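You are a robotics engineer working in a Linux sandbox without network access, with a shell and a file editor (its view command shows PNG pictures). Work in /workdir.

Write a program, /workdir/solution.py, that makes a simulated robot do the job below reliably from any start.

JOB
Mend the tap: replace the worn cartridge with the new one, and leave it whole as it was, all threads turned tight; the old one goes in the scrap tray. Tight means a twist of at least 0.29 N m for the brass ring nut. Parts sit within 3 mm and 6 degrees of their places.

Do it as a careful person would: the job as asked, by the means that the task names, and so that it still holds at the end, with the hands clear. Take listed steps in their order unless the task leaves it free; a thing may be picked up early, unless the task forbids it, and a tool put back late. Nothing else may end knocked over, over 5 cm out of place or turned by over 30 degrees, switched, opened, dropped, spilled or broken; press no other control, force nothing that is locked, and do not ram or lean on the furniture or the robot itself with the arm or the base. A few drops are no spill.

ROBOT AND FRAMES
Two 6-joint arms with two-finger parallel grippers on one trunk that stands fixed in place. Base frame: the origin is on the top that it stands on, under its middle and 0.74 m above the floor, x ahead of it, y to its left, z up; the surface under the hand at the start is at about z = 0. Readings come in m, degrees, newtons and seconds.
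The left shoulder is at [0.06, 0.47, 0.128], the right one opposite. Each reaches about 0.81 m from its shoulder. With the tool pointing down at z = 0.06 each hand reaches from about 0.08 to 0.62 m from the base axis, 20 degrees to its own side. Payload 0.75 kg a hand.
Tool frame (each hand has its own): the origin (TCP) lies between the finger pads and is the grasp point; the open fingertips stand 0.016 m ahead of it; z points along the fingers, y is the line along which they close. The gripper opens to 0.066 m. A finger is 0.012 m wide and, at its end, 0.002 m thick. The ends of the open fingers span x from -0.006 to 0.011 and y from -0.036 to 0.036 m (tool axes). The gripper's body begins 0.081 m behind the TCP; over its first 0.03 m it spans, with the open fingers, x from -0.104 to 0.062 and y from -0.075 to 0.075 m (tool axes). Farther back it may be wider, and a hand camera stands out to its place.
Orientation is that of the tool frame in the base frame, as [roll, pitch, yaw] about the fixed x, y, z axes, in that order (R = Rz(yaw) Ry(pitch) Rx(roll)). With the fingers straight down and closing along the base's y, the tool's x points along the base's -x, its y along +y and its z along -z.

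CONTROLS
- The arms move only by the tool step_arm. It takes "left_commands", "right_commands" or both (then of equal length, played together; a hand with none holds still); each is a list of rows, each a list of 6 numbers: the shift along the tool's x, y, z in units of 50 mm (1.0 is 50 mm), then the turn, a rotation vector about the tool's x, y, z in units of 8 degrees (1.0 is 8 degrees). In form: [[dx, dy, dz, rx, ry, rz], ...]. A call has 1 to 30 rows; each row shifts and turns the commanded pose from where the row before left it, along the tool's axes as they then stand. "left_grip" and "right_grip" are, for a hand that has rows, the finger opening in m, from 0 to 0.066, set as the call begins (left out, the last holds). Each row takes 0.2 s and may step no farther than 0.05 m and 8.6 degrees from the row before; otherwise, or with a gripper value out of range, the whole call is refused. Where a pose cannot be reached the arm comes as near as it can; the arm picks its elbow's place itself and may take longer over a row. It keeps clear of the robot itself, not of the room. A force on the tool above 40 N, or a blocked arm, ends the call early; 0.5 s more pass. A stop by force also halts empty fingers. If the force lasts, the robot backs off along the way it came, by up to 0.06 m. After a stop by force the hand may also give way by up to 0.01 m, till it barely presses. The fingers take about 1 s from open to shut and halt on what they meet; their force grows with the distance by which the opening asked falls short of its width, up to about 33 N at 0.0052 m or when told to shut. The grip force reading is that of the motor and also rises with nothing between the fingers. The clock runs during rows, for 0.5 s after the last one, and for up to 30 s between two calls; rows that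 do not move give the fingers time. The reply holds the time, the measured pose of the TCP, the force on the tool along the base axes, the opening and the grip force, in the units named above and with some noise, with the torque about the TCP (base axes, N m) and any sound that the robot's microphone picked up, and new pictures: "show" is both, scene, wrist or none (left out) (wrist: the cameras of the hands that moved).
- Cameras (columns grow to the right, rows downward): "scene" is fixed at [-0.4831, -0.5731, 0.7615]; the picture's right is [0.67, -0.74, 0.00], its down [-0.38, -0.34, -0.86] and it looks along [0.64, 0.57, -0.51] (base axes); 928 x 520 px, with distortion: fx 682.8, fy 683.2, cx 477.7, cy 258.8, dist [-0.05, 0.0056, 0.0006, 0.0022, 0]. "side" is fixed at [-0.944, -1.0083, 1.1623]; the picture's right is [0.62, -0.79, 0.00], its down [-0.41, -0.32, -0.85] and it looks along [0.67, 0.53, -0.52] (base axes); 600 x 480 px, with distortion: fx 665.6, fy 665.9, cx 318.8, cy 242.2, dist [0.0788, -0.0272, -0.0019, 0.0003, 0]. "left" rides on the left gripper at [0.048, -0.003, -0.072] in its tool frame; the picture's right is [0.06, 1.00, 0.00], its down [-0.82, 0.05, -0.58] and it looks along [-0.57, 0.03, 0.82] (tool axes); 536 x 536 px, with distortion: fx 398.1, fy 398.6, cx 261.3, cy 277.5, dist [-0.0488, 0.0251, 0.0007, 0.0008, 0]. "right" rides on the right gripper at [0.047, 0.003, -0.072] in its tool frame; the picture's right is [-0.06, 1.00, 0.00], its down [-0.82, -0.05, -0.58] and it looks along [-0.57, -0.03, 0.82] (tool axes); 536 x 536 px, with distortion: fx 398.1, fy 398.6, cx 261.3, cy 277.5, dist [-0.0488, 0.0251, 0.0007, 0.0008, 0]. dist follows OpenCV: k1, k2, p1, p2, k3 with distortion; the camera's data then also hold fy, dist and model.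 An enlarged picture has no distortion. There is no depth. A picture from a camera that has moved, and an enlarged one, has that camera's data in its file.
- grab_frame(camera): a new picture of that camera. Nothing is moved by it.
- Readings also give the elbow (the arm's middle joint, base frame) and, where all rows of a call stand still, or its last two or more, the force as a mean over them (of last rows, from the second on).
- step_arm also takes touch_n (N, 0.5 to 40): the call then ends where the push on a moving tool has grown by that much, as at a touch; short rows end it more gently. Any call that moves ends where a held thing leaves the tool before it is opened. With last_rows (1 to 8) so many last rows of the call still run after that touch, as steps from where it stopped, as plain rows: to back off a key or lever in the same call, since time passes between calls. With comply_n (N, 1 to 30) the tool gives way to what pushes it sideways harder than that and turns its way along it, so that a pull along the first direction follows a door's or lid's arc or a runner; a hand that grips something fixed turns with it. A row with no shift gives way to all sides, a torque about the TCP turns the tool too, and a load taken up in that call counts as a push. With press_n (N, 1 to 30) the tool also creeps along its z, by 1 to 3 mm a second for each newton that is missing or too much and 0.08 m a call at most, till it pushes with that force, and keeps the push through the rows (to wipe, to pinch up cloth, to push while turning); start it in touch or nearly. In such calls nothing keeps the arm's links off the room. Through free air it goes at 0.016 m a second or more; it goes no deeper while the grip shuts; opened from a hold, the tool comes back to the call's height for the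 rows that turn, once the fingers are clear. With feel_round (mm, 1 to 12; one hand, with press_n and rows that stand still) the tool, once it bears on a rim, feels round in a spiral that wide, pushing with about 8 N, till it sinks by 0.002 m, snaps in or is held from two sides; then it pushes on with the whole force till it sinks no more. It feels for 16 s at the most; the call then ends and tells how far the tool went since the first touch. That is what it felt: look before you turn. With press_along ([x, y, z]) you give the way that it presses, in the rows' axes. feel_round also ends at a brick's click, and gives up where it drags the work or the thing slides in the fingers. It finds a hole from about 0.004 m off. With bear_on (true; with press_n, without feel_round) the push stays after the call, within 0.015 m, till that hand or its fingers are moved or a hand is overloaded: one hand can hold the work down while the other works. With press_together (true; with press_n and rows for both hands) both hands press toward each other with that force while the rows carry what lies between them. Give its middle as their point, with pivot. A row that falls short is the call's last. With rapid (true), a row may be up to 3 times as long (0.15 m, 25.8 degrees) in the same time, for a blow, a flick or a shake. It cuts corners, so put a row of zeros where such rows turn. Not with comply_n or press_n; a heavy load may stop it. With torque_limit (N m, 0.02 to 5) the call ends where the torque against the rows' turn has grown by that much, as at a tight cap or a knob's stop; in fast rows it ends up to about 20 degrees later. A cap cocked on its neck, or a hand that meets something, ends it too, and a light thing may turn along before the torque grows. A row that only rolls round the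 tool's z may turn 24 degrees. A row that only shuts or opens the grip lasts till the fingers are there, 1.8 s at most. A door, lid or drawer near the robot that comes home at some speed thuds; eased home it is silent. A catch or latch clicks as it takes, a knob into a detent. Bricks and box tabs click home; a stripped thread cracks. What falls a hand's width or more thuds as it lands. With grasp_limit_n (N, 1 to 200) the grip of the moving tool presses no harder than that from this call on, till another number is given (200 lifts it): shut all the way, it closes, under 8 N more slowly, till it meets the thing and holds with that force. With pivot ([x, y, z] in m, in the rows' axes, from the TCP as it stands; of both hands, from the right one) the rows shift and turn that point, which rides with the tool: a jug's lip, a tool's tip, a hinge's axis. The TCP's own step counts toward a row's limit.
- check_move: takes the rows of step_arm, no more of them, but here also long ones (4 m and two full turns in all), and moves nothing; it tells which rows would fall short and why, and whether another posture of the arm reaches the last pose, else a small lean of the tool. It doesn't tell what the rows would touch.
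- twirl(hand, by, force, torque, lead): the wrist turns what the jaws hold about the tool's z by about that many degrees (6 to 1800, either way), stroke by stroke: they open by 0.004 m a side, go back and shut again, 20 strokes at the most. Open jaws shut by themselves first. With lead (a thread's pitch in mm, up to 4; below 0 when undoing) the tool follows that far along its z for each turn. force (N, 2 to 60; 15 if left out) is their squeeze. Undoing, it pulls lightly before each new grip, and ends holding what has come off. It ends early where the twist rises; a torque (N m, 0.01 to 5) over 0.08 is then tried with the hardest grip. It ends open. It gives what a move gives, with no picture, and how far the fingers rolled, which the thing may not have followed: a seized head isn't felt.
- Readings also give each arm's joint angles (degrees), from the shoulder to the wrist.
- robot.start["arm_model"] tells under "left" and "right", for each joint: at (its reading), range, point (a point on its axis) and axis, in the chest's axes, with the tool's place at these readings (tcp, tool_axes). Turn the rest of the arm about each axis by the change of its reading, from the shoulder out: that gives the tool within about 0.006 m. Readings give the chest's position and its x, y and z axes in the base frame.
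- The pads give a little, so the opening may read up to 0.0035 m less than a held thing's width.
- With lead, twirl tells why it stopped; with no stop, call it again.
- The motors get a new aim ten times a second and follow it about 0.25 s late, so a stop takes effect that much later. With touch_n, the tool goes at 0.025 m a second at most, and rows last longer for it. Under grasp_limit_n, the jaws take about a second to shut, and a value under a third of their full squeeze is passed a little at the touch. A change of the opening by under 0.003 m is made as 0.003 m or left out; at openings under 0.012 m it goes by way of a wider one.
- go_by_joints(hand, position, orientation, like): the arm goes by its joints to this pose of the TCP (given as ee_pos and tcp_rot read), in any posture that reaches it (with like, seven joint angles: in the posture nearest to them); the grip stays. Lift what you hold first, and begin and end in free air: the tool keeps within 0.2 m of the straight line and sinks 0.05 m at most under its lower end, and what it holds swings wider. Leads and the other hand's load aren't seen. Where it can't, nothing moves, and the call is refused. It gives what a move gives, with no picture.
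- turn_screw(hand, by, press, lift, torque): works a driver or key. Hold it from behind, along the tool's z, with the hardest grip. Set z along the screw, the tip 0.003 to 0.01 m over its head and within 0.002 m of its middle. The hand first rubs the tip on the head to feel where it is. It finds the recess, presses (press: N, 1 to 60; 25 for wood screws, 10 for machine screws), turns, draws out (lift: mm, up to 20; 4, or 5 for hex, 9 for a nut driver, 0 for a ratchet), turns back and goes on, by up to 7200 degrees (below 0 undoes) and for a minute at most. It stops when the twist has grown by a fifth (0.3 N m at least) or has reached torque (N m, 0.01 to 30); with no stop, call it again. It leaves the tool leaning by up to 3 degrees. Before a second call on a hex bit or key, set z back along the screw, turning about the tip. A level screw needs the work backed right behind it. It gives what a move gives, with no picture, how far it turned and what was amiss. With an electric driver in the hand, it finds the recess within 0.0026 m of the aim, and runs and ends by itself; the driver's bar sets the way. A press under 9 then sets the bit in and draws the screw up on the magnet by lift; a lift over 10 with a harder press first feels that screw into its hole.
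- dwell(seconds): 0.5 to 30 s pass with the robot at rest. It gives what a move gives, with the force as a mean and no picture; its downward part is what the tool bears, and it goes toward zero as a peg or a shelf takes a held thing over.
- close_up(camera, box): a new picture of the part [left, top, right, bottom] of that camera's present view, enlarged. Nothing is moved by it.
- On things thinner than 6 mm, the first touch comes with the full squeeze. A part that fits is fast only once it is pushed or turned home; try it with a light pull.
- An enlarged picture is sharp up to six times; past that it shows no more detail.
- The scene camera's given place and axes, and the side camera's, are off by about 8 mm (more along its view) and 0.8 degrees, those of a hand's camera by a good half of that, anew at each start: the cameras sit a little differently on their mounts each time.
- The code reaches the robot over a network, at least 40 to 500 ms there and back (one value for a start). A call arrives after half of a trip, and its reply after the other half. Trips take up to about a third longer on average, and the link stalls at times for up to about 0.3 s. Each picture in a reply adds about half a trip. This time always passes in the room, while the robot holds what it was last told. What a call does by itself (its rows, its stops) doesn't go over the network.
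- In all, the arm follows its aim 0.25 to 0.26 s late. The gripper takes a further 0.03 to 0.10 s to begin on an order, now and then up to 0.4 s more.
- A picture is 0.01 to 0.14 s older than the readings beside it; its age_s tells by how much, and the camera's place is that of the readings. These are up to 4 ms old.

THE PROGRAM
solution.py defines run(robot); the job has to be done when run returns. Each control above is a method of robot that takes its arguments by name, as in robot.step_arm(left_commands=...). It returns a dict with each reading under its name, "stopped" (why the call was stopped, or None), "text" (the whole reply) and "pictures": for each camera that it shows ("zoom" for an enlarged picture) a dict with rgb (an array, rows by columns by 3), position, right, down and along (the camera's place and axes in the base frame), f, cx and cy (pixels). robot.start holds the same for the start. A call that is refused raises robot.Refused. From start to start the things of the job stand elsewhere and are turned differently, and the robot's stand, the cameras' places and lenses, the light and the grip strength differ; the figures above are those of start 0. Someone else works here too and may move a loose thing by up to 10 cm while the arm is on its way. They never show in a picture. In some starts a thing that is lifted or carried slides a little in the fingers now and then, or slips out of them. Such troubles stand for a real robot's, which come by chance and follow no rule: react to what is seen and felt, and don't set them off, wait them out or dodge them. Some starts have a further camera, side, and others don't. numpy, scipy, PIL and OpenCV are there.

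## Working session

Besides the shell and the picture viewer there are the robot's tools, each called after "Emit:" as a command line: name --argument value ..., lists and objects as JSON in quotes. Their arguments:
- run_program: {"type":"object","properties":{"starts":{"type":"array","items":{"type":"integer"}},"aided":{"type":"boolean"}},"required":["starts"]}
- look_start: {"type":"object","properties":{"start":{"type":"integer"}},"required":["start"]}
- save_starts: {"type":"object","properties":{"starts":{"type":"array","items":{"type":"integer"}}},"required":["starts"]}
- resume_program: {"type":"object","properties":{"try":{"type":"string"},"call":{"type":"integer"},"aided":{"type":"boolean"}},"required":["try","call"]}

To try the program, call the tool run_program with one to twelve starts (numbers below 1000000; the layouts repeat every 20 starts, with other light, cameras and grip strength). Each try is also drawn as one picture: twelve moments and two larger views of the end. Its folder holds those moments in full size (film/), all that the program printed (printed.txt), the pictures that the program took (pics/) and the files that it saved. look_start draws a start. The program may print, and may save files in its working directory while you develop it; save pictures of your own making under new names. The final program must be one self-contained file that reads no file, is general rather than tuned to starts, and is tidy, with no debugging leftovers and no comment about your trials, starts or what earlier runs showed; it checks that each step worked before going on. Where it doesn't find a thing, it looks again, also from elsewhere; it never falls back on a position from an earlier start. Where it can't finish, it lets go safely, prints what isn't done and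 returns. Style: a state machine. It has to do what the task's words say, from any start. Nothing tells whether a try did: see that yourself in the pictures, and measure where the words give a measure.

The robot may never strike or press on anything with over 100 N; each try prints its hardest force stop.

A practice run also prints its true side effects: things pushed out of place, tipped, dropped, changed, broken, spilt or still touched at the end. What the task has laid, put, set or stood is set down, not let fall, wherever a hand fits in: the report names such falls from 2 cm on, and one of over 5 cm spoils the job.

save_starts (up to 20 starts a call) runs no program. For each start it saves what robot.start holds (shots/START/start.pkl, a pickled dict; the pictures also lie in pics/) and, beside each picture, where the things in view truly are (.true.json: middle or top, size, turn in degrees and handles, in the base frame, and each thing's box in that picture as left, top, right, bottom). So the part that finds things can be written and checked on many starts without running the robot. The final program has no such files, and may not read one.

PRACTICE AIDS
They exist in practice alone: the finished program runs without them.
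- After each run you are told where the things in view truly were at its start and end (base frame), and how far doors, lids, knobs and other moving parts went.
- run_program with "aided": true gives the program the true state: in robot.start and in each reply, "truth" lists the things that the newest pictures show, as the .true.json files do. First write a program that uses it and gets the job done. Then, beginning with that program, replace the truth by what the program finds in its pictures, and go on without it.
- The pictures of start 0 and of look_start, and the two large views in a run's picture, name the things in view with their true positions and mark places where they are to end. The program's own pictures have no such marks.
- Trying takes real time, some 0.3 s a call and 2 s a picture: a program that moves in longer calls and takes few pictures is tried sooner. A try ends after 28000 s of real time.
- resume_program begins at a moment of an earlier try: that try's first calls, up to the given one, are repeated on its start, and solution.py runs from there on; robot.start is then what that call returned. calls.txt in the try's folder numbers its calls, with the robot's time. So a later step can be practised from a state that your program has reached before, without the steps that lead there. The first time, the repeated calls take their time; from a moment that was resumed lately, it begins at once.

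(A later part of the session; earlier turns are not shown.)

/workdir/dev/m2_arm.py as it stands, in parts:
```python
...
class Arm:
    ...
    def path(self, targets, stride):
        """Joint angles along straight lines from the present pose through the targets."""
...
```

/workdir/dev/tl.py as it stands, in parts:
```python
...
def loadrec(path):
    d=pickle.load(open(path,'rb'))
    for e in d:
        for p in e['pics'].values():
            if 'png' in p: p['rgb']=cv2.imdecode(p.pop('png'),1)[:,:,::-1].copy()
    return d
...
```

```bash
cd /workdir/dev; cat m3_cam.py m4_fit.py
```

```text
# ---------------------------------------------------------------- pictures

class View:
    """A picture and the pose of its camera (x right, y down, z along)."""

    def __init__(self, picture):
        axes = rigid(np.array([picture["right"], picture["down"], picture["along"]], float).T)
        self.pose = frame(picture["position"], axes)
        self.focal = np.array([picture["f"], picture.get("fy", picture["f"])], float)
        self.centre = np.array([picture["cx"], picture["cy"]], float)
        self.dist = np.array(picture.get("dist", np.zeros(5)), float)
        self.rgb = np.asarray(picture["rgb"]).astype(np.float32)
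        self.size = np.array(self.rgb.shape[1::-1])
        self.hidden = np.zeros(self.rgb.shape[:2], np.float32)

    def project(self, points):
        """Pixels of points given in the camera's own frame."""
        flat = points[..., :2] / np.maximum(points[..., 2:], 1e-3)
        x, y = flat[..., 0], flat[..., 1]
        k1, k2, p1, p2, k3 = self.dist
        r2 = np.minimum(x * x + y * y, 2.0)
        bulge = 1 + r2 * (k1 + r2 * (k2 + r2 * k3))
        bent = [x * bulge + 2 * p1 * x * y + p2 * (r2 + 2 * x * x), y * bulge + p1 * (r2 + 2 * y * y) + 2 * p2 * x * y]
        return np.stack(bent, -1) * self.focal + self.centre

    def pixels(self, points):
        return self.project(apply(inverse(self.pose), points))

    def rays(self, pixels):
        matrix = np.array([[self.focal[0], 0, self.centre[0]], [0, self.focal[1], self.centre[1]], [0, 0, 1]])
        flat = cv2.undistortPoints(np.array(pixels, float).reshape(-1, 1, 2), matrix, self.dist).reshape(-1, 2)
        return unit(np.c_[flat, np.ones(len(flat))] @ self.pose[:3, :3].T)

    def on_level(self, pixels, height):
        rays, eye = self.rays(pixels), self.pose[:3, 3]
        return eye + rays * (height - eye[2]) / np.minimum(rays[:, 2:], -1e-3)

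    def sample(self, image, pixels):
        grid = pixels.reshape(-1, pixels.shape[-2], 2).astype(np.float32)
        values = np.concatenate([cv2.remap(image, part[..., 0], part[..., 1], cv2.INTER_LINEAR,
                                           borderMode=cv2.BORDER_REPLICATE)
                                 for part in np.array_split(grid, len(grid) // 30000 + 1)])
        return values.reshape(pixels.shape[:-1] + image.shape[2:])

    def shows(self, pixels, margin=3):
        inside = ((pixels > margin) & (pixels < self.size - 1 - margin)).all(-1)
        return inside & (self.sample(self.hidden, pixels) < 0.5)

    def across(self, pixels, normals, reach):
        """Colours along each normal in half-pixel steps, smoothed along the edge."""
        steps = np.arange(-reach, reach + 0.01, 0.5)
        lines = pixels[:, None] + steps[None, :, None] * normals[:, None]
        along = normals[:, None, ::-1] * [1, -1]
        return steps, sum(self.sample(self.rgb, lines + k * along) for k in (-1.5, -0.5, 0.5, 1.5)) / 4


# ---------------------------------------------------------------- outlines

# How an edge shows: the colour weights that fall from inside to outside; ANY is any change of colour.
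PALE, RED, BLUE, BRASS, DARK, ANY = range(6)
CONTRAST = np.array([[0, 0, 1], [1, -1, 0], [-0.7, 0, 0.7], [0.5, 0.3, -0.8], [-1, 0, 0], [0, 0, 0]])


class Edges:
    """Points on a model's edges, their outward normals and how each shows."""

    def __init__(self, points, normals, kinds):
        self.points, self.normals = points, normals
        self.kinds = np.broadcast_to(kinds, len(points))

    def __add__(self, other):
        return Edges(np.r_[self.points, other.points], np.r_[self.normals, other.normals],
                     np.r_[self.kinds, other.kinds])

    def only(self, keep):
        return Edges(self.points[keep], self.normals[keep], self.kinds[keep])

    def moved(self, pose):
        return Edges(apply(pose, self.points), self.normals @ pose[:3, :3].T, self.kinds)


NO_EDGES = Edges(np.zeros((0, 3)), np.zeros((0, 3)), ANY)


def line_edges(eye, start, end, outward, count, kind, rounding=0.0):
    start, end = np.array(start, float), np.array(end, float)
    normal = unit(np.cross(end - start, eye - start))
    normal *= np.sign(normal @ outward)
    points = start + np.linspace(0, 1, count)[:, None] * (end - start) + rounding * normal
    return Edges(points, np.tile(normal, (count, 1)), kind)


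def circle_edges(eye, radius, height, kind, count=48):
    angles = np.arange(count) * 2 * np.pi / count
    outward = np.c_[np.cos(angles), np.sin(angles), 0 * angles]
    points = outward * radius + UP * height
    normals = unit(np.cross(np.cross(UP, outward), eye - points))
    return Edges(points, normals * np.sign((normals * outward).sum(1))[:, None], kind)


def flank_edges(eye, radius, bottom, top, kind, count=8):
    """The two straight outlines of an upright cylinder."""
    edges, distance = NO_EDGES, norm(eye[:2])
    if distance > 1.2 * radius:
        for side in (-1, 1):
            outward = toward(np.arctan2(eye[1], eye[0]) + side * np.arccos(radius / distance))
            edges += line_edges(eye, outward * radius + UP * bottom, outward * radius + UP * top, outward, count, kind)
    return edges


def behind_cylinder(points, eye, radius, bottom, top):
    ray = eye - points
    a = (ray[:, :2] ** 2).sum(1) + 1e-12
    b = (points[:, :2] * ray[:, :2]).sum(1)
    room = b * b - a * ((points[:, :2] ** 2).sum(1) - radius ** 2)
    root = np.sqrt(np.maximum(room, 0))
    ends = (np.array([[bottom], [top]]) - points[:, 2]) / (ray[:, 2] + 1e-12)
    first = np.maximum(np.maximum((-b - root) / a, ends.min(0)), 0)
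    last = np.minimum(np.minimum((-b + root) / a, ends.max(0)), 1)
    return (room > 0) & (last > first)


def behind_box(points, eye, low, high):
    ends = (np.array([low, high])[:, None] - points) / (eye - points + 1e-12)
    return np.minimum(ends.max(0).min(1), 1) > np.maximum(ends.min(0).max(1), 0)


def edge_strength(view, edges, reach):
    """For edges in the camera's frame: pixels, picture normals, offsets along these and the strength at each."""
    pixels = view.project(edges.points)
    normals = unit(view.project(edges.points + 1e-4 * edges.normals) - pixels)
    steps, colours = view.across(pixels, normals, reach + 1)
    change = colours[:, :-2] - colours[:, 2:]
    strength = np.where((edges.kinds == ANY)[:, None], np.linalg.norm(change, axis=2) / 1.7,
                        np.einsum("nsc,nc->ns", change, CONTRAST[edges.kinds]))
    return pixels, normals, steps[1:-1], strength / (colours[:, 1:-1].mean(2) + 40)


def nearest_edges(view, edges, reach):
    """Where each edge point is seen: the strongest step within reach, nearer ones preferred."""
    pixels, normals, steps, strength = edge_strength(view, edges, reach)
    middle = strength[:, 1:-1]
    peaks = (middle >= strength[:, :-2]) & (middle > strength[:, 2:])
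    merit = np.where(peaks, np.minimum(middle, 0.25), 0) * np.exp(-(steps[1:-1] / reach) ** 2)
    best, rows = merit.argmax(1) + 1, np.arange(len(pixels))
    a, b, c = (strength[rows, best + k] for k in (-1, 0, 1))
    offsets = steps[best] + 0.25 * np.clip((a - c) / (a - 2 * b + c - 1e-9), -1, 1)
    weights = np.clip((b - 0.02) / 0.08, 0, 1) * (merit.max(1) > 0)
    return pixels + offsets[:, None] * normals, normals, weights


class Fit:
    """A model's pose in a camera's frame, fitted to the picture's edges under a Gaussian prior.

    `outline(eye)` gives the model's visible edges; `spread` is the prior's covariance for a nudge of `expected`.
    """

    NOISE = 0.6

    def __init__(self, view, outline, expected, spread, start=None, reaches=(6, 4, 2.5, 2)):
        whiten = np.linalg.cholesky(np.linalg.inv(spread)).T
        step = np.zeros(6) if start is None else step_of(inverse(expected) @ start)
        self.knowledge, self.share, self.count = np.zeros((6, 6)), 0.0, 0
        for reach in reaches:
            pose = expected @ nudge(step)
            edges = outline(inverse(pose)[:3, 3])
            if len(edges.points):
                edges = edges.only(view.shows(view.project(apply(pose, edges.points))))
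            if len(edges.points) < 8:
                break
            seen, normals, weights = nearest_edges(view, edges.moved(pose), reach)

            def misses(trial):
                return ((view.project(apply(expected @ nudge(trial), edges.points)) - seen) * normals).sum(1)

            rates = jacobian(misses, step, [1e-5] * 6)
            for scale in (reach / 2, reach / 3, reach / 4, reach / 5):
                miss = misses(step)
                trust = weights / (1 + (miss / scale) ** 2) ** 2 / max(self.NOISE, scale) ** 2
                self.knowledge = rates.T @ (rates * trust[:, None])
                step = step - np.linalg.solve(self.knowledge + whiten.T @ whiten,
                                              rates.T @ (miss * trust) + whiten.T @ whiten @ step)
            good = (abs(misses(step)) < 0.8) & (weights > 0.25)
            self.share, self.count = good.mean(), int(good.sum())
            self.edges, self.seen, self.good = edges, seen, good
        self.pose = expected @ nudge(step)
        self.surprise = norm(whiten @ step)
        self.spread = np.linalg.inv(self.knowledge + whiten.T @ whiten)


def sweep(view, edges, poses, gap):
    """How well the edges show at each of many poses in the camera's frame; `gap` is the blur in pixels."""
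    blurred = cv2.GaussianBlur(view.rgb, (0, 0), gap / 2)
    points = np.einsum("kij,nj->kni", poses[:, :3, :3], edges.points) + poses[:, None, :3, 3]
    pixels = view.project(points)
    normals = unit(view.project(points + 1e-4 * np.einsum("kij,nj->kni", poses[:, :3, :3], edges.normals)) - pixels)
    inner, outer = view.sample(blurred, pixels - gap * normals), view.sample(blurred, pixels + gap * normals)
    strength = np.where(edges.kinds == ANY, np.linalg.norm(inner - outer, axis=2) / 1.7,
                        np.einsum("knc,nc->kn", inner - outer, CONTRAST[edges.kinds]))
    strength = np.clip(strength / ((inner + outer).mean(2) / 2 + 40), -0.2, 0.3)
    return (strength * view.shows(pixels)).mean(1) / 0.3


def grid(*ranges):
    return np.stack(np.meshgrid(*ranges, indexing="ij"), -1).reshape(-1, len(ranges))


def nudges(steps):
    poses = np.tile(np.eye(4), (len(steps), 1, 1))
    poses[:, :3, 3], poses[:, :3, :3] = steps[:, :3], turn(steps[:, 3:])
    return poses


def spread_of(shift, angle):
    return np.diag(np.r_[np.broadcast_to(shift, 3), np.broadcast_to(angle, 3)] ** 2)


# ---------------------------------------------------------------- the fingers, in the tool frame

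TIP = 0.016


def finger_lines(width):
    """One finger's three outlines as (start, end, outward); the other finger is its mirror image."""
    y = width / 2 - 0.0002
    back, flank = np.array([-0.0023, y, TIP]), np.array([0.00766, y + 0.0018, TIP])
    return ((back + 0.002 * np.array([-0.371, 0.1047, -1]), back + 0.04 * np.array([-0.371, 0.1047, -1]), [-0.3, -1, 0]),
            ([-0.0008, y, TIP], [0.0076, y + 0.0002, TIP + 0.0003], [0, -1, 0.3]),
            (flank + 0.001 * np.array([0.197, 0.4446, -1]), flank + 0.014 * np.array([0.197, 0.4446, -1]), [1, 0.3, 1]))


def finger_outline(width):
    def outline(eye):
        edges = NO_EDGES
        for mirror in (np.array([1, -1, 1]), np.array([1, 1, 1])):
            for (start, end, outward), count in zip(finger_lines(width), (16, 8, 12)):
                edges += line_edges(eye, start * mirror, end * mirror, outward * mirror, count, DARK)
        return edges
    return outline


def hide_fingers(view, mount, width):
    for mirror in (np.array([1, -1, 1]), np.array([1, 1, 1])):
        (back, low, _), (tip, front, _), (flank, high, _) = finger_lines(width)
        corners = np.array([back + 1.6 * (low - back), [-0.0026, width / 2, TIP], [0.0094, width / 2, TIP],
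                            [0.0094, width / 2 + 0.002, TIP], flank + 3 * (high - flank)])
        pixels = view.project(apply(inverse(mount), corners * mirror))
        far = [[pixels[-1, 0] + 400 * mirror[1], pixels[-1, 1]], [pixels[-1, 0] + 400 * mirror[1], 2000],
               [pixels[0, 0], 2000]]
        cv2.fillPoly(view.hidden, [np.round(np.r_[pixels, far]).astype(np.int32)], 1.0)
    view.hidden = cv2.dilate(view.hidden, np.ones((9, 9), np.uint8))


def find_mount(view, given, width):
    """The camera's true pose in the tool frame, from the fingers' outlines; None where they are not made out."""
    outline, shifts = finger_outline(width), np.arange(-0.015, 0.0151, 0.001)
    expected = inverse(given)
    edges = outline(given[:3, 3])
    poses = expected @ nudges(grid(shifts, shifts, shifts, [0], [0], [0]))
    best = poses[sweep(view, edges.only(slice(0, None, 2)), poses, 4).argmax()]
    fit = Fit(view, outline, expected, spread_of(0.006, 0.3 * DEG), best)
    return inverse(fit.pose) if fit.share > 0.7 else None
```

```bash
cd /workdir/dev; cat m5_cal.py m6_tap.py xl2.py e5.py tl.py mont.py; ls ../runs/007_start0 ../runs/007_start0/pics
```

```text
# ---------------------------------------------------------------- calibration on the tap

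def carry_over(pose):
    """The matrix that turns a nudge of frame A into the nudge of a frame that sits at `pose` in A."""
    back = inverse(pose)
    axes, cross = back[:3, :3], np.cross(np.eye(3), back[:3, 3])
    return np.block([[axes, cross @ axes], [np.zeros((3, 3)), axes]])


class Survey:
    """Joint errors, camera mounts and the tap's place, solved together from all sights of the tap."""

    SLACK = spread_of(0.0003, 0.08 * DEG)
    MOUNT_SPREAD = np.r_[[0.0003] * 3, [0.25 * DEG] * 3]
    SIZE = len(ARM_SPREAD) + 6

    def __init__(self, arms, place, yaw):
        self.arms, self.sights = list(arms), []
        self.mounts = {}
        self.prior = np.r_[np.zeros(self.SIZE * len(self.arms)), place[0], place[1], yaw]
        self.scale = np.r_[np.tile(np.r_[ARM_SPREAD, self.MOUNT_SPREAD], len(self.arms)), 0.012, 0.012, 4 * DEG]
        self.values = self.prior.copy()
        self.spread = np.diag(self.scale ** 2)

    @property
    def tap(self):
        return self.tap_for(self.values)

    @staticmethod
    def tap_for(values):
        return upright([values[-3], values[-2], 0], values[-1])

    def share(self, arm, values):
        first = self.SIZE * self.arms.index(arm)
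        return values[first:first + self.SIZE]

    def mount_for(self, arm, values):
        return nudge(self.share(arm, values)[-6:] * [1, 1, 1, 0, 0, 0] + np.r_[UP * TIP, 0, 0, 0]) \
            @ frame(axes=turn(self.share(arm, values)[-3:])) @ frame(-UP * TIP) @ self.mounts[arm]

    def seen_from(self, arm, q, weight, values):
        tool = arm.chain.pose(q + Arm.bend(self.share(arm, values), weight))
        return inverse(tool @ self.mount_for(arm, values)) @ self.tap_for(values)

    def slack(self, arm, seen):
        over = carry_over(arm.mount @ seen)
        return over @ self.SLACK @ over.T

    def expect(self, arm):
        """Where the arm's camera should see the tap now, and the covariance of that."""
        weight = arm.chain.weight(arm.q)
        seen = self.seen_from(arm, arm.q, weight, self.values)
        rates = jacobian(lambda v: step_of(inverse(seen) @ self.seen_from(arm, arm.q, weight, v)),
                         self.values, self.scale * 1e-3)
        return seen, rates @ self.spread @ rates.T + self.slack(arm, seen)

    def add(self, arm, fit):
        doubt = np.linalg.inv(fit.knowledge + np.linalg.inv(spread_of(0.1, 1.0))) + self.slack(arm, fit.pose)
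        self.sights.append((arm, arm.q, arm.chain.weight(arm.q), inverse(fit.pose),
                            np.linalg.cholesky(np.linalg.inv(doubt)).T))

        def misses(values):
            return np.concatenate([(values - self.prior) / self.scale] + [
                whiten @ step_of(back @ self.seen_from(who, q, weight, values))
                for who, q, weight, back, whiten in self.sights])

        solution = least_squares(misses, self.values, x_scale=self.scale, loss="soft_l1", f_scale=2.0, max_nfev=6)
        self.values = solution.x
        self.spread = np.linalg.inv(solution.jac.T @ solution.jac)
        for each in self.mounts:
            each.errors, each.mount = self.share(each, self.values)[:-6], self.mount_for(each, self.values)
            each.local = np.eye(4)


PLATE = (0.055, 0.062, 0.018)


def plate_edges(eye):
    edges, rounding = NO_EDGES, 0.002
    for axis, side in ((0, 1), (0, -1), (1, 1), (1, -1)):
        outward, along = side * np.eye(3)[axis], np.eye(3)[1 - axis] * (PLATE[1 - axis] - 0.006)
        beyond = eye @ outward > PLATE[axis]
        middle = outward * (PLATE[axis] - rounding) + UP * (rounding if beyond else PLATE[2] - rounding)
        edges += line_edges(eye, middle - along, middle + along, outward, 28, PALE, rounding)
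    return edges


def tap_outline(top=0.176, button=True):
    def outline(eye):
        edges = plate_edges(eye); P = edges.points
        hidden = behind_cylinder(P, eye, 0.031, 0.02, min(top, 0.14)) | behind_box(P, eye, (-0.128, -0.019, 0.04), (0, 0.019, 0.078))
        if top > 0.15:
            hidden |= behind_cylinder(P, eye, 0.026, 0.14, 0.168) | behind_box(P, eye, (-0.1, -0.015, 0.15), (0, 0.015, 0.177))
        edges = edges.only(~hidden)
        if button:
            rim = circle_edges(eye, 0.011, 0.1745, RED)
            edges += rim.only(((eye - rim.points)[:, :2] * rim.points[:, :2]).sum(1) < 5e-5)
        return edges
    return outline


def red_blobs(view):
    r, g, b = cv2.GaussianBlur(view.rgb, (0, 0), 0.8).transpose(2, 0, 1)
    count, labels, stats, middles = cv2.connectedComponentsWithStats(((r - np.maximum(g, b)) / (r + 20) > 0.5).astype(np.uint8))
    return [(middles[i], stats[i, 4]) for i in range(1, count) if stats[i, 4] > 20]


def search_tap(view, expected, spread):
    """Coarse search about the red button."""
    top = apply(expected, UP * 0.173)
    middle, _ = min(red_blobs(view), key=lambda b: norm(b[0] - view.project(top)) / b[1] ** 0.5)
    ray = view.rays([middle])[0] @ view.pose[:3, :3]
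    tilts = np.arange(-8, 8.1, 0.8) * DEG
    swings = nudges(grid([0], [0], [0], tilts, tilts, np.arange(-15, 16, 3) * DEG))
    best = (-1, None)
    for far in np.arange(-0.02, 0.021, 0.008):
        centre = frame(ray * (norm(top) + far), expected[:3, :3])
        poses = centre @ swings @ frame(-UP * 0.173)
        edges = tap_outline()(inverse(centre @ frame(-UP * 0.173))[:3, 3])
        score = sweep(view, edges.only(slice(0, None, 2)), poses, 3)
        if score.max() > best[0]: best = (score.max(), poses[score.argmax()])
    return best[1]


def hand_view(arm, picture):
    view = View(picture)
    view.pose = arm.pose @ arm.mount
    hide_fingers(view, arm.mount, arm.width)
    return view


import pickle
np.set_printoptions(precision=4, suppress=True, linewidth=200)
LOG=open('log.txt','w',buffering=1)
def log(*a): print(*a,file=LOG)
class Dev:
    def __init__(s,robot,state=None):
        s.robot=robot; s.recs=[]
        s.L,s.R=Arm(robot,'left'),Arm(robot,'right'); s.a=s.L
    def truth(s,reply=None):
        return {t['name']:t for t in (reply or s.robot.grab_frame(camera='scene')).get('truth',[]) if 'centre' in t}
    def say(s,tag,truth=False):
        a=s.a; P=inverse(s.S.tap)@a.pose; r=a.reply; h=a.hand
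        log('%-10s t%.0f'%(tag,r['time']),(P[:3,3]*1000).round(1),'tilt',(P[:2,2]/DEG).round(1),'hd %.1f'%(heading_of(P)/DEG),'F',a.force.round(1),'T',r[h+'_torque'],'w %.1f'%(a.width*1000),'g',r[h+'_gripper_force'],r['stopped'] or '',[l for l in r['text'].split('\n') if not l.startswith(('left','right','chest','time'))] or '')
        if truth:
            for n,t in s.truth().items():
                if n not in('tap leaflet','scrap tray'): log('      ',n,t['centre'],t['size'],t['yaw'],t['tilt'],t['foot_top_z'])
    def pic(s,tag,a=None):
        a=a or s.a; r=a.read(s.robot.grab_frame(camera=a.hand)) if False else s.robot.grab_frame(camera=a.hand)
        if a.hand+'_ee_pos' in r: a.read(r)
        p=r['pictures'][a.hand]
        if a.mount is None: return p
        v=hand_view(a,p)
        s.recs.append(dict(tag=tag,pics={'p':dict({k:x for k,x in p.items() if k!='rgb'},png=cv2.imencode('.png',p['rgb'][:,:,::-1])[1])},tool=a.pose,mount=a.mount,width=a.width,tap=s.S.tap,truth=r.get('truth')))
        return v
    def zoom(s,point,size=0.08):
        v=View(s.robot.start['pictures']['scene']) if 'scene' in s.robot.start.get('pictures',{}) else s.sv
        c=v.pixels(np.array(point)); h=size*v.focal[0]/norm(v.pose[:3,3]-point)/2
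        s.robot.close_up(camera='scene',box=[int(c[0]-h),int(c[1]-h),int(c[0]+h),int(c[1]+h)])
    def save(s): 
        pickle.dump(s.recs,open('rec.pkl','wb'))
        log('STATE',repr(dict(values=s.S.values.tolist(),mounts={a.hand:m.tolist() for a,m in s.S.mounts.items()},aim=s.a.aim.tolist(),droop=s.a.droop.tolist())))
    def at(s,x,y,z,heading=0.0): return s.S.tap@hand_down([x,y,z],heading*DEG)
    def calibrate(s):
        T=s.truth(s.robot.start)['chrome dome']['centre']; a=s.a
        s.S=S=Survey([s.L,s.R],T,0.)
        s.R.move(hand_down([0.3,-0.42,0.3],20*DEG),stride=0.04)
        given=inverse(a.reading)@View(s.robot.start['pictures']['left']).pose
        h0=a.chain.heading(T)/DEG; s.h0=h0
        for k,(dh,back,z) in enumerate(((0,0.02,0.27),(-50,0.03,0.24),(0,0.08,0.24),(50,0.03,0.24),(100,0.02,0.24),(50,0,0.22),(0,0,0.22))):
            d=-toward((h0+dh)*DEG)*back
            a.move(s.at(d[0],d[1],z,h0+dh))
            if a.mount is None: a.mount=S.mounts[a]=find_mount(View(s.pic('m')),given,a.width)
            v=s.pic('cal'); ex,sp=S.expect(a)
            f=Fit(v,tap_outline(),ex,sp*4,search_tap(v,ex,sp) if k<3 else None,reaches=(10,6,4,2.5,2)); S.add(a,f); log('cal',f.share,f.surprise)
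    def restore(s,st):
        s.S=S=Survey([s.L,s.R],[0,0],0.); S.values=np.array(st['values']); a=s.a
        S.mounts[a]=np.array(st['mounts']['left']); a.errors,a.mount=S.share(a,S.values)[:-6],S.mount_for(a,S.values); a.forget_aim()
        s.h0=a.chain.heading(S.tap[:3,3])/DEG
        s.sv=View(s.robot.grab_frame(camera='scene')['pictures']['scene'])
    def orbit(s,tag,z,centre=(0,0),hs=((-50,0.05),(0,0.07),(50,0.05),(50,0),(0,0))):
        for dh,back in hs:
            d=-toward((s.h0+dh)*DEG)*back; s.a.move(s.at(centre[0]+d[0],centre[1]+d[1],z,s.h0+dh)); s.pic(tag)
    def pull(s,tag,z,h,opening,steps=8,dz=0.004):
        a=s.a; a.move(s.at(0,0,z+0.04,h),grip=opening); a.settle(s.at(0,0,z+0.02,h)); s.say('above'); a.move(s.at(0,0,z,h),stride=0.005); s.say('down'); a.settle(s.at(0,0,z,h)); s.say('settled'); s.pic(tag+'_pre')
        a.relax(); a.grip(0.0); s.say('grip'); s.pic(tag+'_grip')
        q=a.q
        for i in range(steps):
            q=a.joints_for(s.at(0,0,z+dz*(i+1),h),q); st=a.send([a.neutral(q)],hold=1); s.say('pull%d'%i)
            if st: break
        a.move(s.at(0,0,z+0.06,h)); s.say('up',True); s.pic(tag+'_held')
    def put(s,tag,xy,z,h,opening):
        a=s.a; z0=(inverse(s.S.tap)@a.pose)[2,3]; a.move(s.at(*xy,z0,h),s.at(*xy,z+0.02,h)); a.settle(s.at(*xy,z+0.01,h)); s.pic(tag+'_low')
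        a.move(s.at(*xy,z-0.004,h),stride=0.003); s.say('set'); a.relax(); a.grip(opening); s.say('open',True)
        a.move(s.at(*xy,z+0.06,h)); s.pic(tag+'_table'); s.zoom(apply(s.S.tap,[*xy,0.02]),0.1); a.move(s.at(*xy,0.24,h))
def run(robot):
    d=Dev(robot); d.calibrate(); d.say('cal',True)
    d.pull('button',0.1855,d.h0,0.04); d.put('button',(-0.06,0.12),0.0255,d.h0,0.04)
    d.a.grip(OPEN); d.orbit('s_lever',0.22); d.zoom(apply(d.S.tap,UP*0.16))
    d.pull('lever',0.163,0,OPEN); d.put('lever',(-0.05,0.21),0.023,0,OPEN)
    d.orbit('s_dome',0.21); d.zoom(apply(d.S.tap,UP*0.14))
    d.pull('dome',0.132,d.h0,OPEN,steps=10); d.put('dome',(0.03,0.12),0.032,d.h0,OPEN)
    d.orbit('s_ring',0.21); d.zoom(apply(d.S.tap,UP*0.13)); d.say('end',True)
    d.save()
import numpy as np, cv2, pickle, json, glob
from scipy.spatial.transform import Rotation as Rot
np.set_printoptions(precision=4, suppress=True, linewidth=170)
def loadpic(base):
    p=json.load(open(base+'.json')); p['rgb']=cv2.imread(base+'.png')[:,:,::-1].copy(); return p
def loadrec(path):
    d=pickle.load(open(path,'rb'))
    for e in d:
        for p in e['pics'].values():
            if 'png' in p: p['rgb']=cv2.imdecode(p.pop('png'),1)[:,:,::-1].copy()
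    return d
def ray(p,uv):
    K=np.array([[p['f'],0,p['cx']],[0,p.get('fy',p['f']),p['cy']],[0,0,1]])
    n=cv2.undistortPoints(np.array(uv,float).reshape(-1,1,2),K,np.array(p.get('dist',[0]*5),float)).reshape(-1,2)
    return n[:,:1]*np.array(p['right'])+n[:,1:]*np.array(p['down'])+np.array(p['along'])
def onz(p,uv,z):
    r=ray(p,uv); o=np.array(p['position']); return o+r*((z-o[2])/r[:,2:])
import sys,cv2,numpy as np
# mont.py out cols size files...
out,cols,size=sys.argv[1],int(sys.argv[2]),int(sys.argv[3]); fs=sys.argv[4:]
ims=[]
for f in fs:
    im=cv2.imread(f); im=cv2.resize(im,(size,int(size*im.shape[0]/im.shape[1])),interpolation=cv2.INTER_AREA if size<im.shape[1] else cv2.INTER_CUBIC)
    cv2.putText(im,f.split('/')[-1][:-4],(3,14),0,0.45,(0,255,255),1); ims.append(im)
H=max(i.shape[0] for i in ims)
ims=[np.vstack([i,np.zeros((H-i.shape[0],size,3),np.uint8)]) for i in ims]
while len(ims)%cols: ims.append(np.zeros_like(ims[0]))
cv2.imwrite(out,np.vstack([np.hstack(ims[i:i+cols]) for i in range(0,len(ims),cols)]))
../runs/007_start0:
calls.txt
film
film.png
log.txt
pics
printed.txt
rec.pkl
solution.py

../runs/007_start0/pics:
000_left.json
000_left.png
000_right.json
000_right.png
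000_scene.json
000_scene.png
000_side.json
000_side.png
003_left.json
003_left.png
004_left.json
004_left.png
007_left.json
007_left.png
009_left.json
009_left.png
012_left.json
012_left.png
014_left.json
014_left.png
017_left.json
017_left.png
019_left.json
019_left.png
020_scene.json
020_scene.png
026_left.json
026_left.png
029_left.json
029_left.png
041_scene.json
041_scene.png
042_left.json
042_left.png
046_left.json
046_left.png
051_scene.json
051_scene.png
053_left.json
053_left.png
054_zoom.json
054_zoom.png
059_left.json
059_left.png
061_left.json
061_left.png
064_left.json
064_left.png
066_left.json
066_left.png
068_left.json
068_left.png
069_zoom.json
069_zoom.png
079_left.json
079_left.png
083_left.json
083_left.png
094_scene.json
094_scene.png
095_left.json
095_left.png
100_left.json
100_left.png
105_scene.json
105_scene.png
107_left.json
107_left.png
108_zoom.json
108_zoom.png
112_left.json
112_left.png
114_left.json
114_left.png
116_left.json
116_left.png
119_left.json
119_left.png
121_left.json
121_left.png
122_zoom.json
122_zoom.png
127_left.json
127_left.png
130_left.json
130_left.png
144_scene.json
144_scene.png
145_left.json
145_left.png
150_left.json
150_left.png
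155_scene.json
155_scene.png
157_left.json
157_left.png
158_zoom.json
158_zoom.png
161_left.json
161_left.png
164_left.json
164_left.png
166_left.json
166_left.png
168_left.json
168_left.png
170_left.json
170_left.png
171_zoom.json
171_zoom.png
172_scene.json
172_scene.png
```

View /workdir/runs/007_start0/film.png

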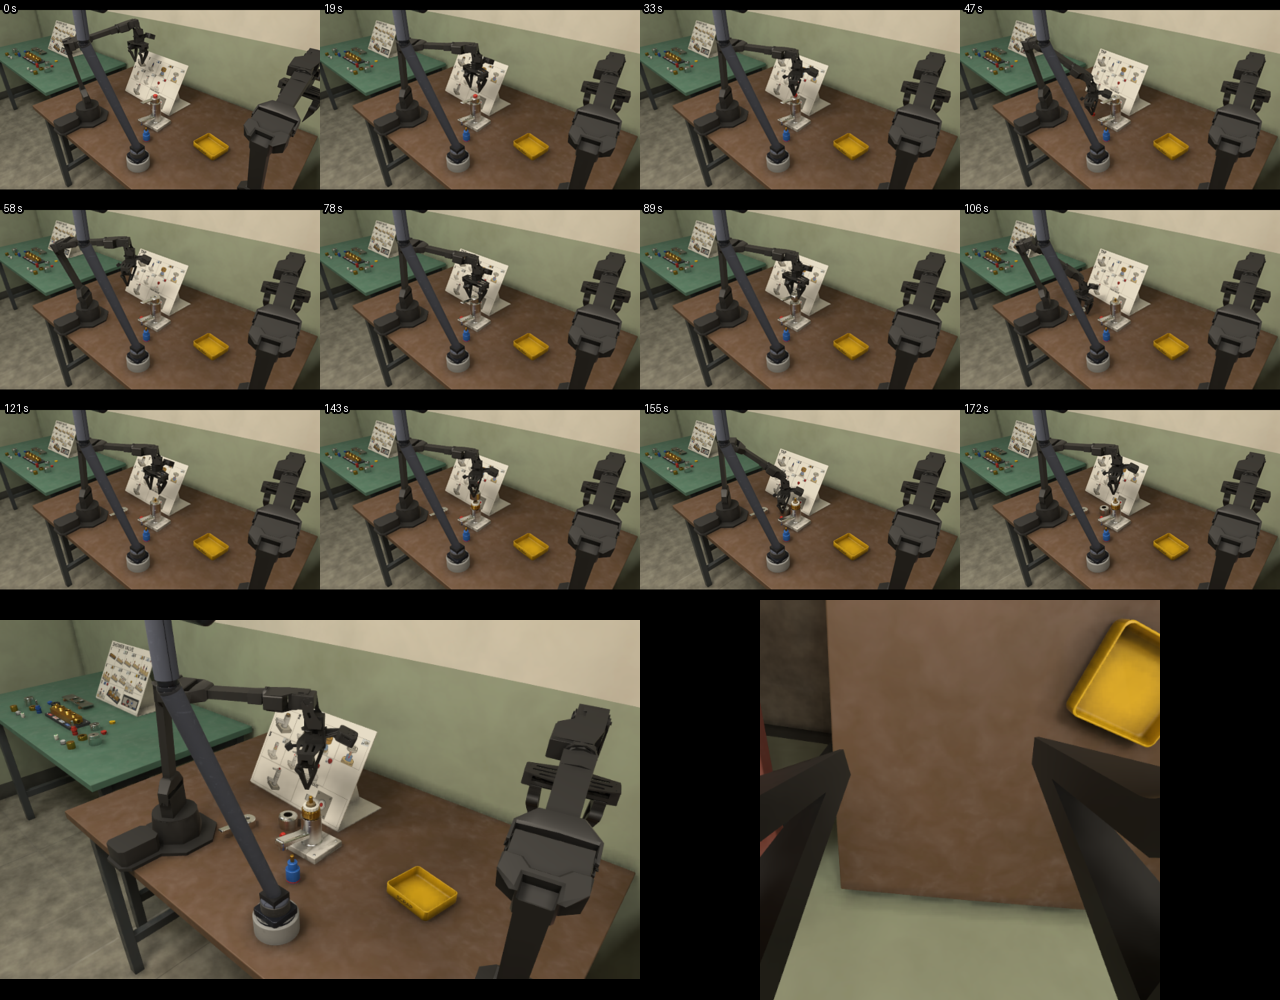

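```bash
cd /workdir/runs/007_start0; python3 ../../dev/mont.py /tmp/a.png 4 480 pics/046_left.png pics/053_left.png pics/054_zoom.png pics/069_zoom.png pics/108_zoom.png pics/122_zoom.png pics/158_zoom.png pics/171_zoom.png pics/161_left.png pics/164_left.png pics/168_left.png pics/170_left.png; grep -n -E "set|open|end" log.txt | cut -c1-220; tail -12 log.txt | cut -c1-200; sed -n 40,56p calls.txt | cut -c1-200
```

```text
15:settled    t28 [  0.   -0.3 185.5] tilt [ 0.1 -0.2] hd -56.8 F [ 0.4 -1.2  2.8] T [0.14, 0.14, -0.01] w 40.0 g 0.0  
30:set        t49 [-53.6 116.7  44.7] tilt [ 2.2 -3. ] hd -57.3 F [-0.8  1.4 -0.8] T [-0.18, -0.07, 0.02] w 20.3 g 32.7 stopped in row 8 (left hand): the force on the tool passed its limit at 45 N (the readings are from 
31:open       t52 [-54.1 117.4  44.8] tilt [ 2.1 -2.8] hd -57.4 F [-0.1  0.4 -0.8] T [-0.01, 0.06, -0.01] w 40.3 g 0.0  ['stops so far: 2, the hardest at 46 N']
34:settled    t80 [  0.1   0.2 161.9] tilt [-0.1  0.3] hd -0.1 F [ 1.8 -2.  -1.7] T [-0.01, -0.07, -0.03] w 66.0 g 0.1  ['stops so far: 2, the hardest at 46 N']
45:set        t103 [-49.2 210.1  22.4] tilt [ 0.2 -0.3] hd 0.1 F [-5.6  3.7 21. ] T [0.23, 0.2, 0.02] w 47.3 g 32.5  ['stops so far: 2, the hardest at 46 N']
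46:open       t106 [-49.2 209.4  22. ] tilt [ 0.4 -0.4] hd 0.2 F [ 0.6 -0.1  1. ] T [0.15, 0.13, 0.0] w 66.0 g 0.0  ['stops so far: 2, the hardest at 46 N']
49:settled    t128 [  0.2  -0.2 132.2] tilt [-0. -0.] hd -56.7 F [ 0.9 -0.6  2.6] T [0.16, 0.15, 0.02] w 66.0 g 0.0  ['stops so far: 2, the hardest at 46 N']
62:set        t152 [ 29.4 120.3  31.4] tilt [ 0.  -0.1] hd -56.7 F [-2.7  2.1 16.7] T [0.12, 0.34, 0.0] w 52.8 g 33.4  ['stops so far: 2, the hardest at 46 N']
63:open       t155 [ 29.5 120.1  31.4] tilt [0.2 0.1] hd -56.9 F [-0.3 -0.1  0.8] T [0.12, 0.03, -0.07] w 65.8 g 0.1  ['stops so far: 2, the hardest at 46 N']
64:end        t171 [  0.4   0.4 210.5] tilt [0.  0.3] hd -56.4 F [-3.4  5.  -3.2] T [-0.16, -0.08, -0.01] w 65.8 g 0.0  ['stops so far: 2, the hardest at 46 N']
pull3      t136 [  0.4  -0.2 141.7] tilt [-0.3  0.4] hd -56.5 F [ 2.8 -3.2 -4.5] T [-0.22, -0.1, 0.03] w 52.8 g 33.4  ['stops so far: 2, the hardest at 46 N']
pull4      t137 [  0.4   0.1 146.2] tilt [-0.2  0.3] hd -56.6 F [ 2.  -4.5 -3.7] T [-0.16, -0.18, -0.01] w 52.8 g 33.1  ['stops so far: 2, the hardest at 46 N']
pull5      t138 [  0.3  -0.3 148.9] tilt [-0.3  0.3] hd -56.6 F [ 0.3 -1.9 -4.8] T [-0.16, -0.15, -0.03] w 52.8 g 32.5  ['stops so far: 2, the hardest at 46 N']
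pull6      t139 [  0.5  -0.3 152.5] tilt [-0.4  0.4] hd -56.7 F [ 1.9 -2.  -3.9] T [-0.15, -0.17, -0.02] w 52.8 g 32.8  ['stops so far: 2, the hardest at 46 N']
pull7      t140 [ -0.3   0.5 157.5] tilt [-0.4  0.4] hd -56.7 F [ 0.2 -0.2 -3.8] T [-0.13, -0.15, 0.0] w 52.8 g 33.4  ['stops so far: 2, the hardest at 46 N']
pull8      t141 [  0.    0.1 161.4] tilt [-0.4  0.4] hd -56.7 F [-0.2  0.1 -3.1] T [-0.14, -0.14, -0.04] w 52.8 g 33.1  ['stops so far: 2, the hardest at 46 N']
pull9      t142 [ -0.3   0.3 165.1] tilt [-0.5  0.5] hd -57.0 F [ 0.6 -0.5 -3.7] T [-0.11, -0.16, -0.03] w 52.8 g 33.2  ['stops so far: 2, the hardest at 46 N']
up         t143 [  0.9   0.3 191. ] tilt [0.1 0.2] hd -56.5 F [ 0.3 -1.1 -3.2] T [-0.18, -0.08, -0.04] w 52.8 g 32.9  ['stops so far: 2, the hardest at 46 N']
set        t152 [ 29.4 120.3  31.4] tilt [ 0.  -0.1] hd -56.7 F [-2.7  2.1 16.7] T [0.12, 0.34, 0.0] w 52.8 g 33.4  ['stops so far: 2, the hardest at 46 N']
open       t155 [ 29.5 120.1  31.4] tilt [0.2 0.1] hd -56.9 F [-0.3 -0.1  0.8] T [0.12, 0.03, -0.07] w 65.8 g 0.1  ['stops so far: 2, the hardest at 46 N']
end        t171 [  0.4   0.4 210.5] tilt [0.  0.3] hd -56.4 F [-3.4  5.  -3.2] T [-0.16, -0.08, -0.01] w 65.8 g 0.0  ['stops so far: 2, the hardest at 46 N']
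STATE {'values': [-0.0033262757905687204, 0.019251494765935215, -0.014188745272938197, 0.07366591722515202, -0.03552393361063409, -0.14855218115823252, -0.0012403128179185416, -0.000958927719072891, -
40 48.9 s step_arm
41 49.8 s step_arm
42 51.8 s step_arm
43 52.0 s grab_frame
44 53.4 s step_arm
45 53.5 s grab_frame
46 53.8 s close_up
47 56.1 s step_arm
48 58.2 s step_arm
49 60.5 s step_arm
50 60.6 s grab_frame
51 63.0 s step_arm
52 63.1 s grab_frame
53 65.5 s step_arm
54 65.6 s grab_frame
55 67.0 s step_arm
56 67.2 s grab_frame
```

View /tmp/a.png

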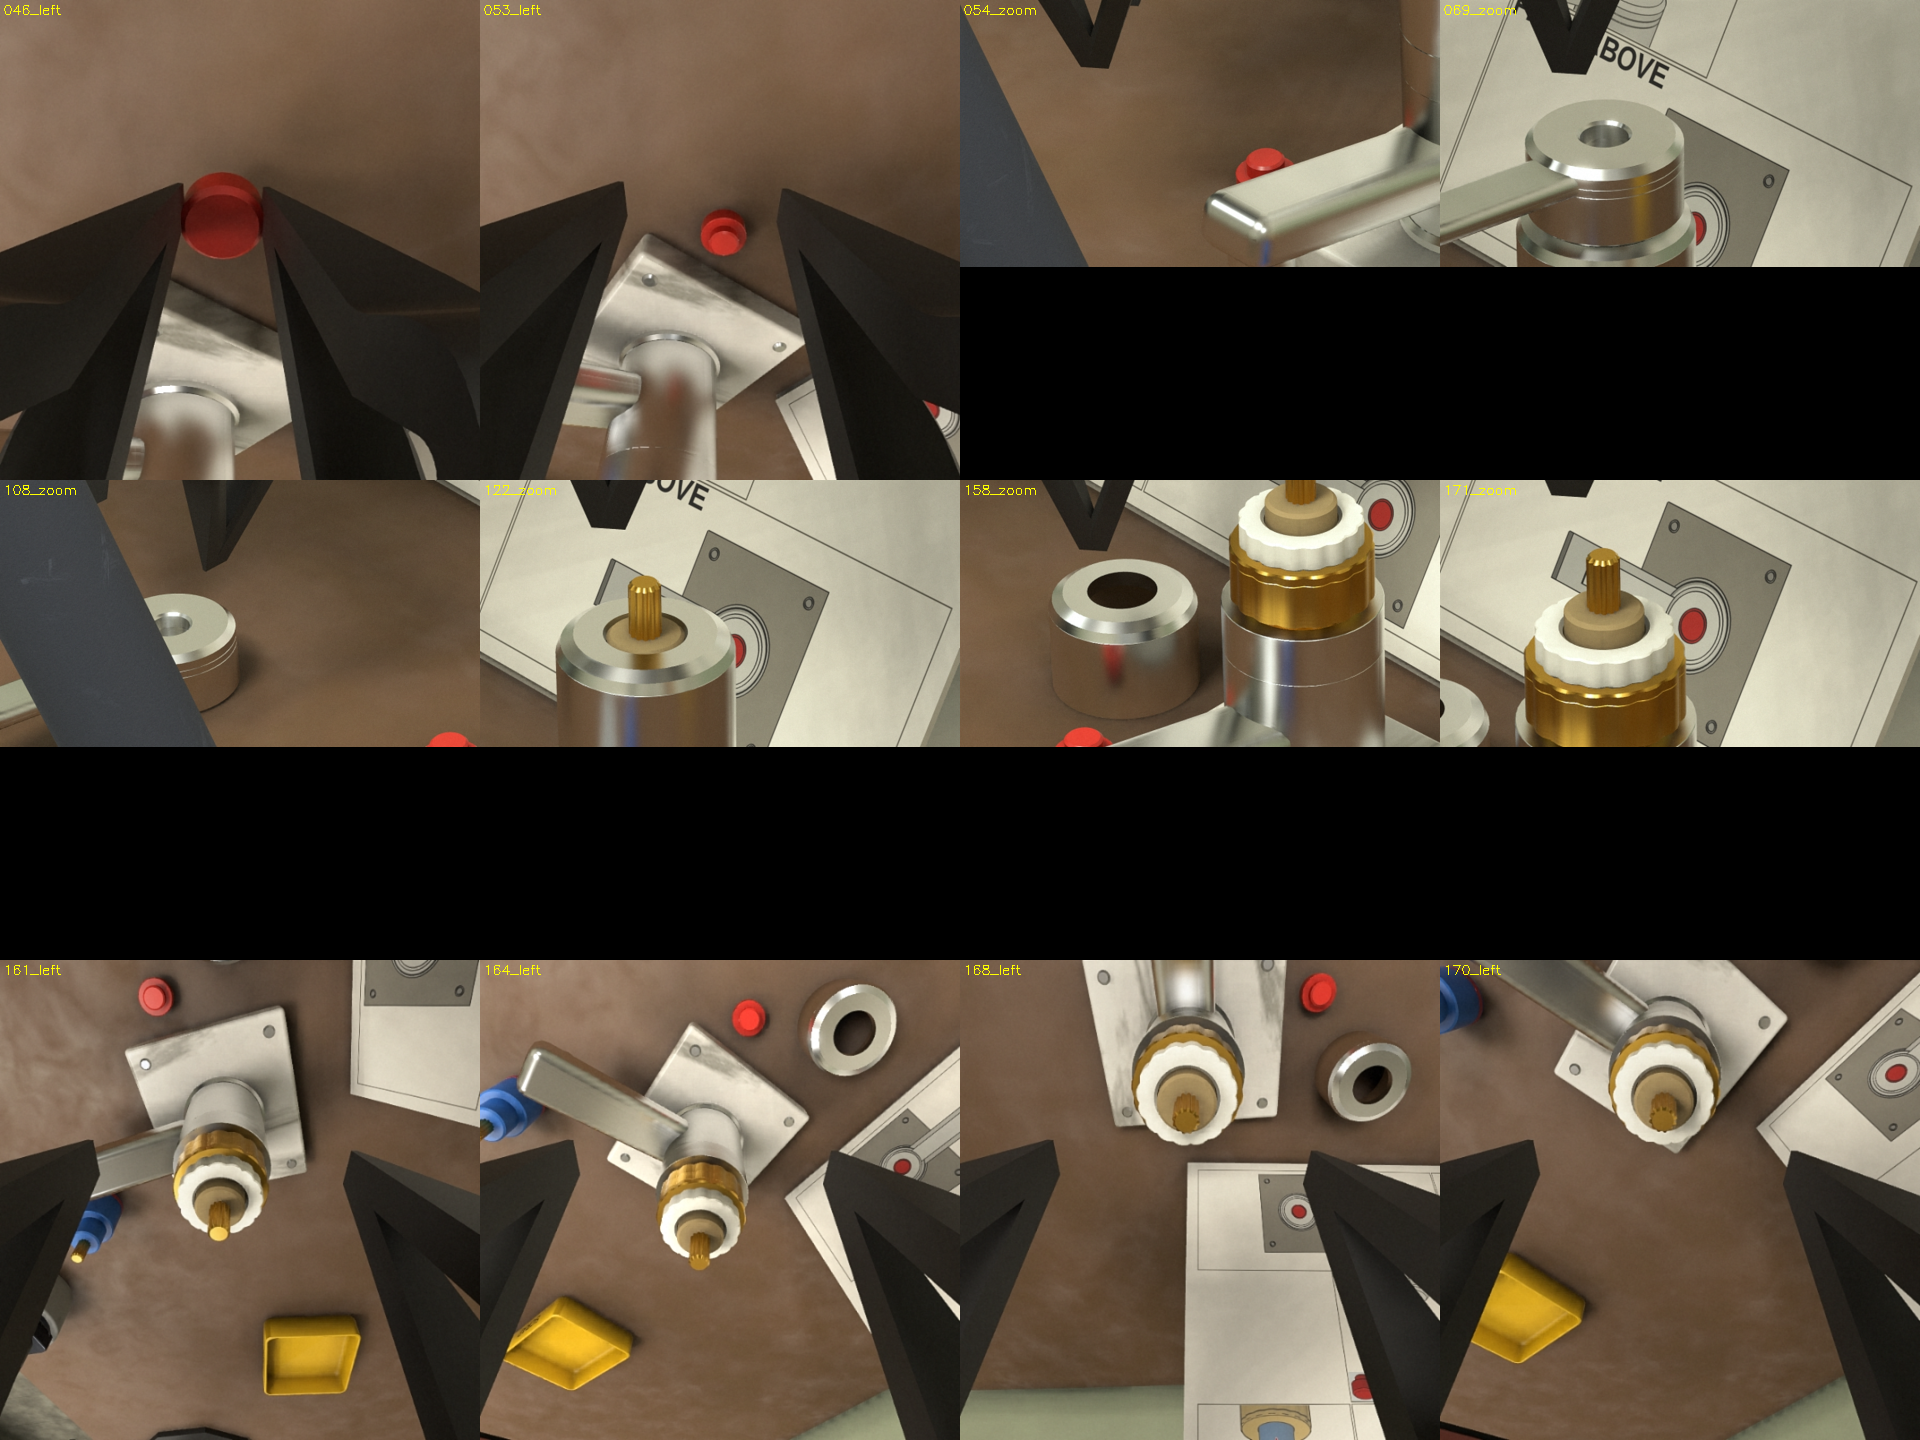

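```bash
cd /workdir/runs/007_start0; head -14 log.txt | cut -c1-200; cat printed.txt | cut -c1-300 | head; tail -3 calls.txt; ls pics/*.true.json 2>/dev/null | head -3; python3 - <<'E'
import sys; sys.path.insert(0,'/workdir/dev')
from tl import *
d=loadrec('rec.pkl')
for e in d[::4]:
    print(e['tag'], None if e['truth'] is None else [t.get('name') for t in e['truth']])
print(d[-1]['truth'])
E
cat /workdir/shots/0/pics/000_scene.true.json | head -c 2500
```

```text
cal 1.0 0.9700259852520376
cal 0.9081632653061225 0.9574901589306937
cal 0.9512195121951219 1.972475044030031
cal 0.9690721649484536 1.7381552252266463
cal 1.0 0.6056019781424623
cal 0.9875 0.8335113854637355
cal 1.0 1.253164657374877
cal        t22 [  0.5   0.6 220. ] tilt [-0.   0.1] hd -56.7 F [-0.6  0.3 -1.8] T [-0.11, -0.18, -0.03] w 66.0 g 0.1  
       new cartridge [0.138, 0.089, 0.038] [0.035, 0.035, 0.075] 42.0 0 [0.0, 0.075]
       chrome dome [0.27, 0.15, 0.12] [0.055, 0.055, 0.039] -90.0 0 [0.1, 0.139]
       tap lever [0.233, 0.15, 0.157] [0.048, 0.121, 0.034] -90.0 0 [0.14, 0.174]
       red index button [0.27, 0.15, 0.168] [0.022, 0.022, 0.016] -90.0 0 [0.16, 0.176]
above      t26 [ -0.1  -0.4 206.1] tilt [ 0.  -0.2] hd -56.7 F [ 0.7 -0.1  0.3] T [-0.17, -0.05, -0.01] w 40.0 g 0.1  
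down       t28 [  0.   -0.3 185.5] tilt [ 0.1 -0.2] hd -56.8 F [ 0.4 -1.2  2.8] T [0.14, 0.14, -0.01] w 40.0 g 0.0  
147 171.1 s grab_frame
148 171.3 s close_up
149 171.6 s grab_frame
cal ['new cartridge', 'chrome dome', 'tap lever', 'red index button', 'scrap tray', 'tap leaflet', 'scrap tray']
cal ['new cartridge', 'chrome dome', 'tap lever', 'red index button', 'scrap tray', 'tap leaflet', 'scrap tray']
button_grip ['new cartridge', 'chrome dome', 'tap lever', 'red index button', 'scrap tray', 'tap leaflet', 'scrap tray']
s_lever []
s_lever []
lever_low []
s_dome []
dome_grip []
s_ring []
s_ring []
[]
{"time_s": 0.0, "things": [{"name": "new cartridge", "centre": [0.138, 0.089, 0.038], "size": [0.035, 0.035, 0.075], "yaw": 42.0, "tilt": 0, "foot_top_z": [0.0, 0.075], "box": [414, 339, 436, 382]}, {"name": "chrome dome", "centre": [0.27, 0.15, 0.12], "size": [0.055, 0.055, 0.039], "yaw": -90.0, "tilt": 0, "foot_top_z": [0.1, 0.139], "box": [436, 263, 467, 291]}, {"name": "tap lever", "centre": [0.233, 0.15, 0.157], "size": [0.048, 0.121, 0.034], "yaw": -90.0, "tilt": 0, "foot_top_z": [0.14, 0.174], "box": [407, 246, 464, 273]}, {"name": "red index button", "centre": [0.27, 0.15, 0.168], "size": [0.022, 0.022, 0.016], "yaw": -90.0, "tilt": 0, "foot_top_z": [0.16, 0.176], "box": [444, 243, 457, 254]}, {"name": "scrap tray", "top": [0.293, -0.181, 0.004], "size": [0.124, 0.104], "yaw": -101.0}, {"name": "tap leaflet", "centre": [0.479, 0.342, 0.133], "size": [0.42, 0.193, 0.265], "yaw": -95.0, "tilt": 0, "foot_top_z": [0.0, 0.265], "box": [363, 120, 553, 308]}, {"name": "scrap tray", "centre": [0.293, -0.181, 0.015], "size": [0.13, 0.11, 0.03], "yaw": -101.0, "tilt": 0, "foot_top_z": [0.0, 0.03], "box": [560, 357, 664, 436]}]}
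```

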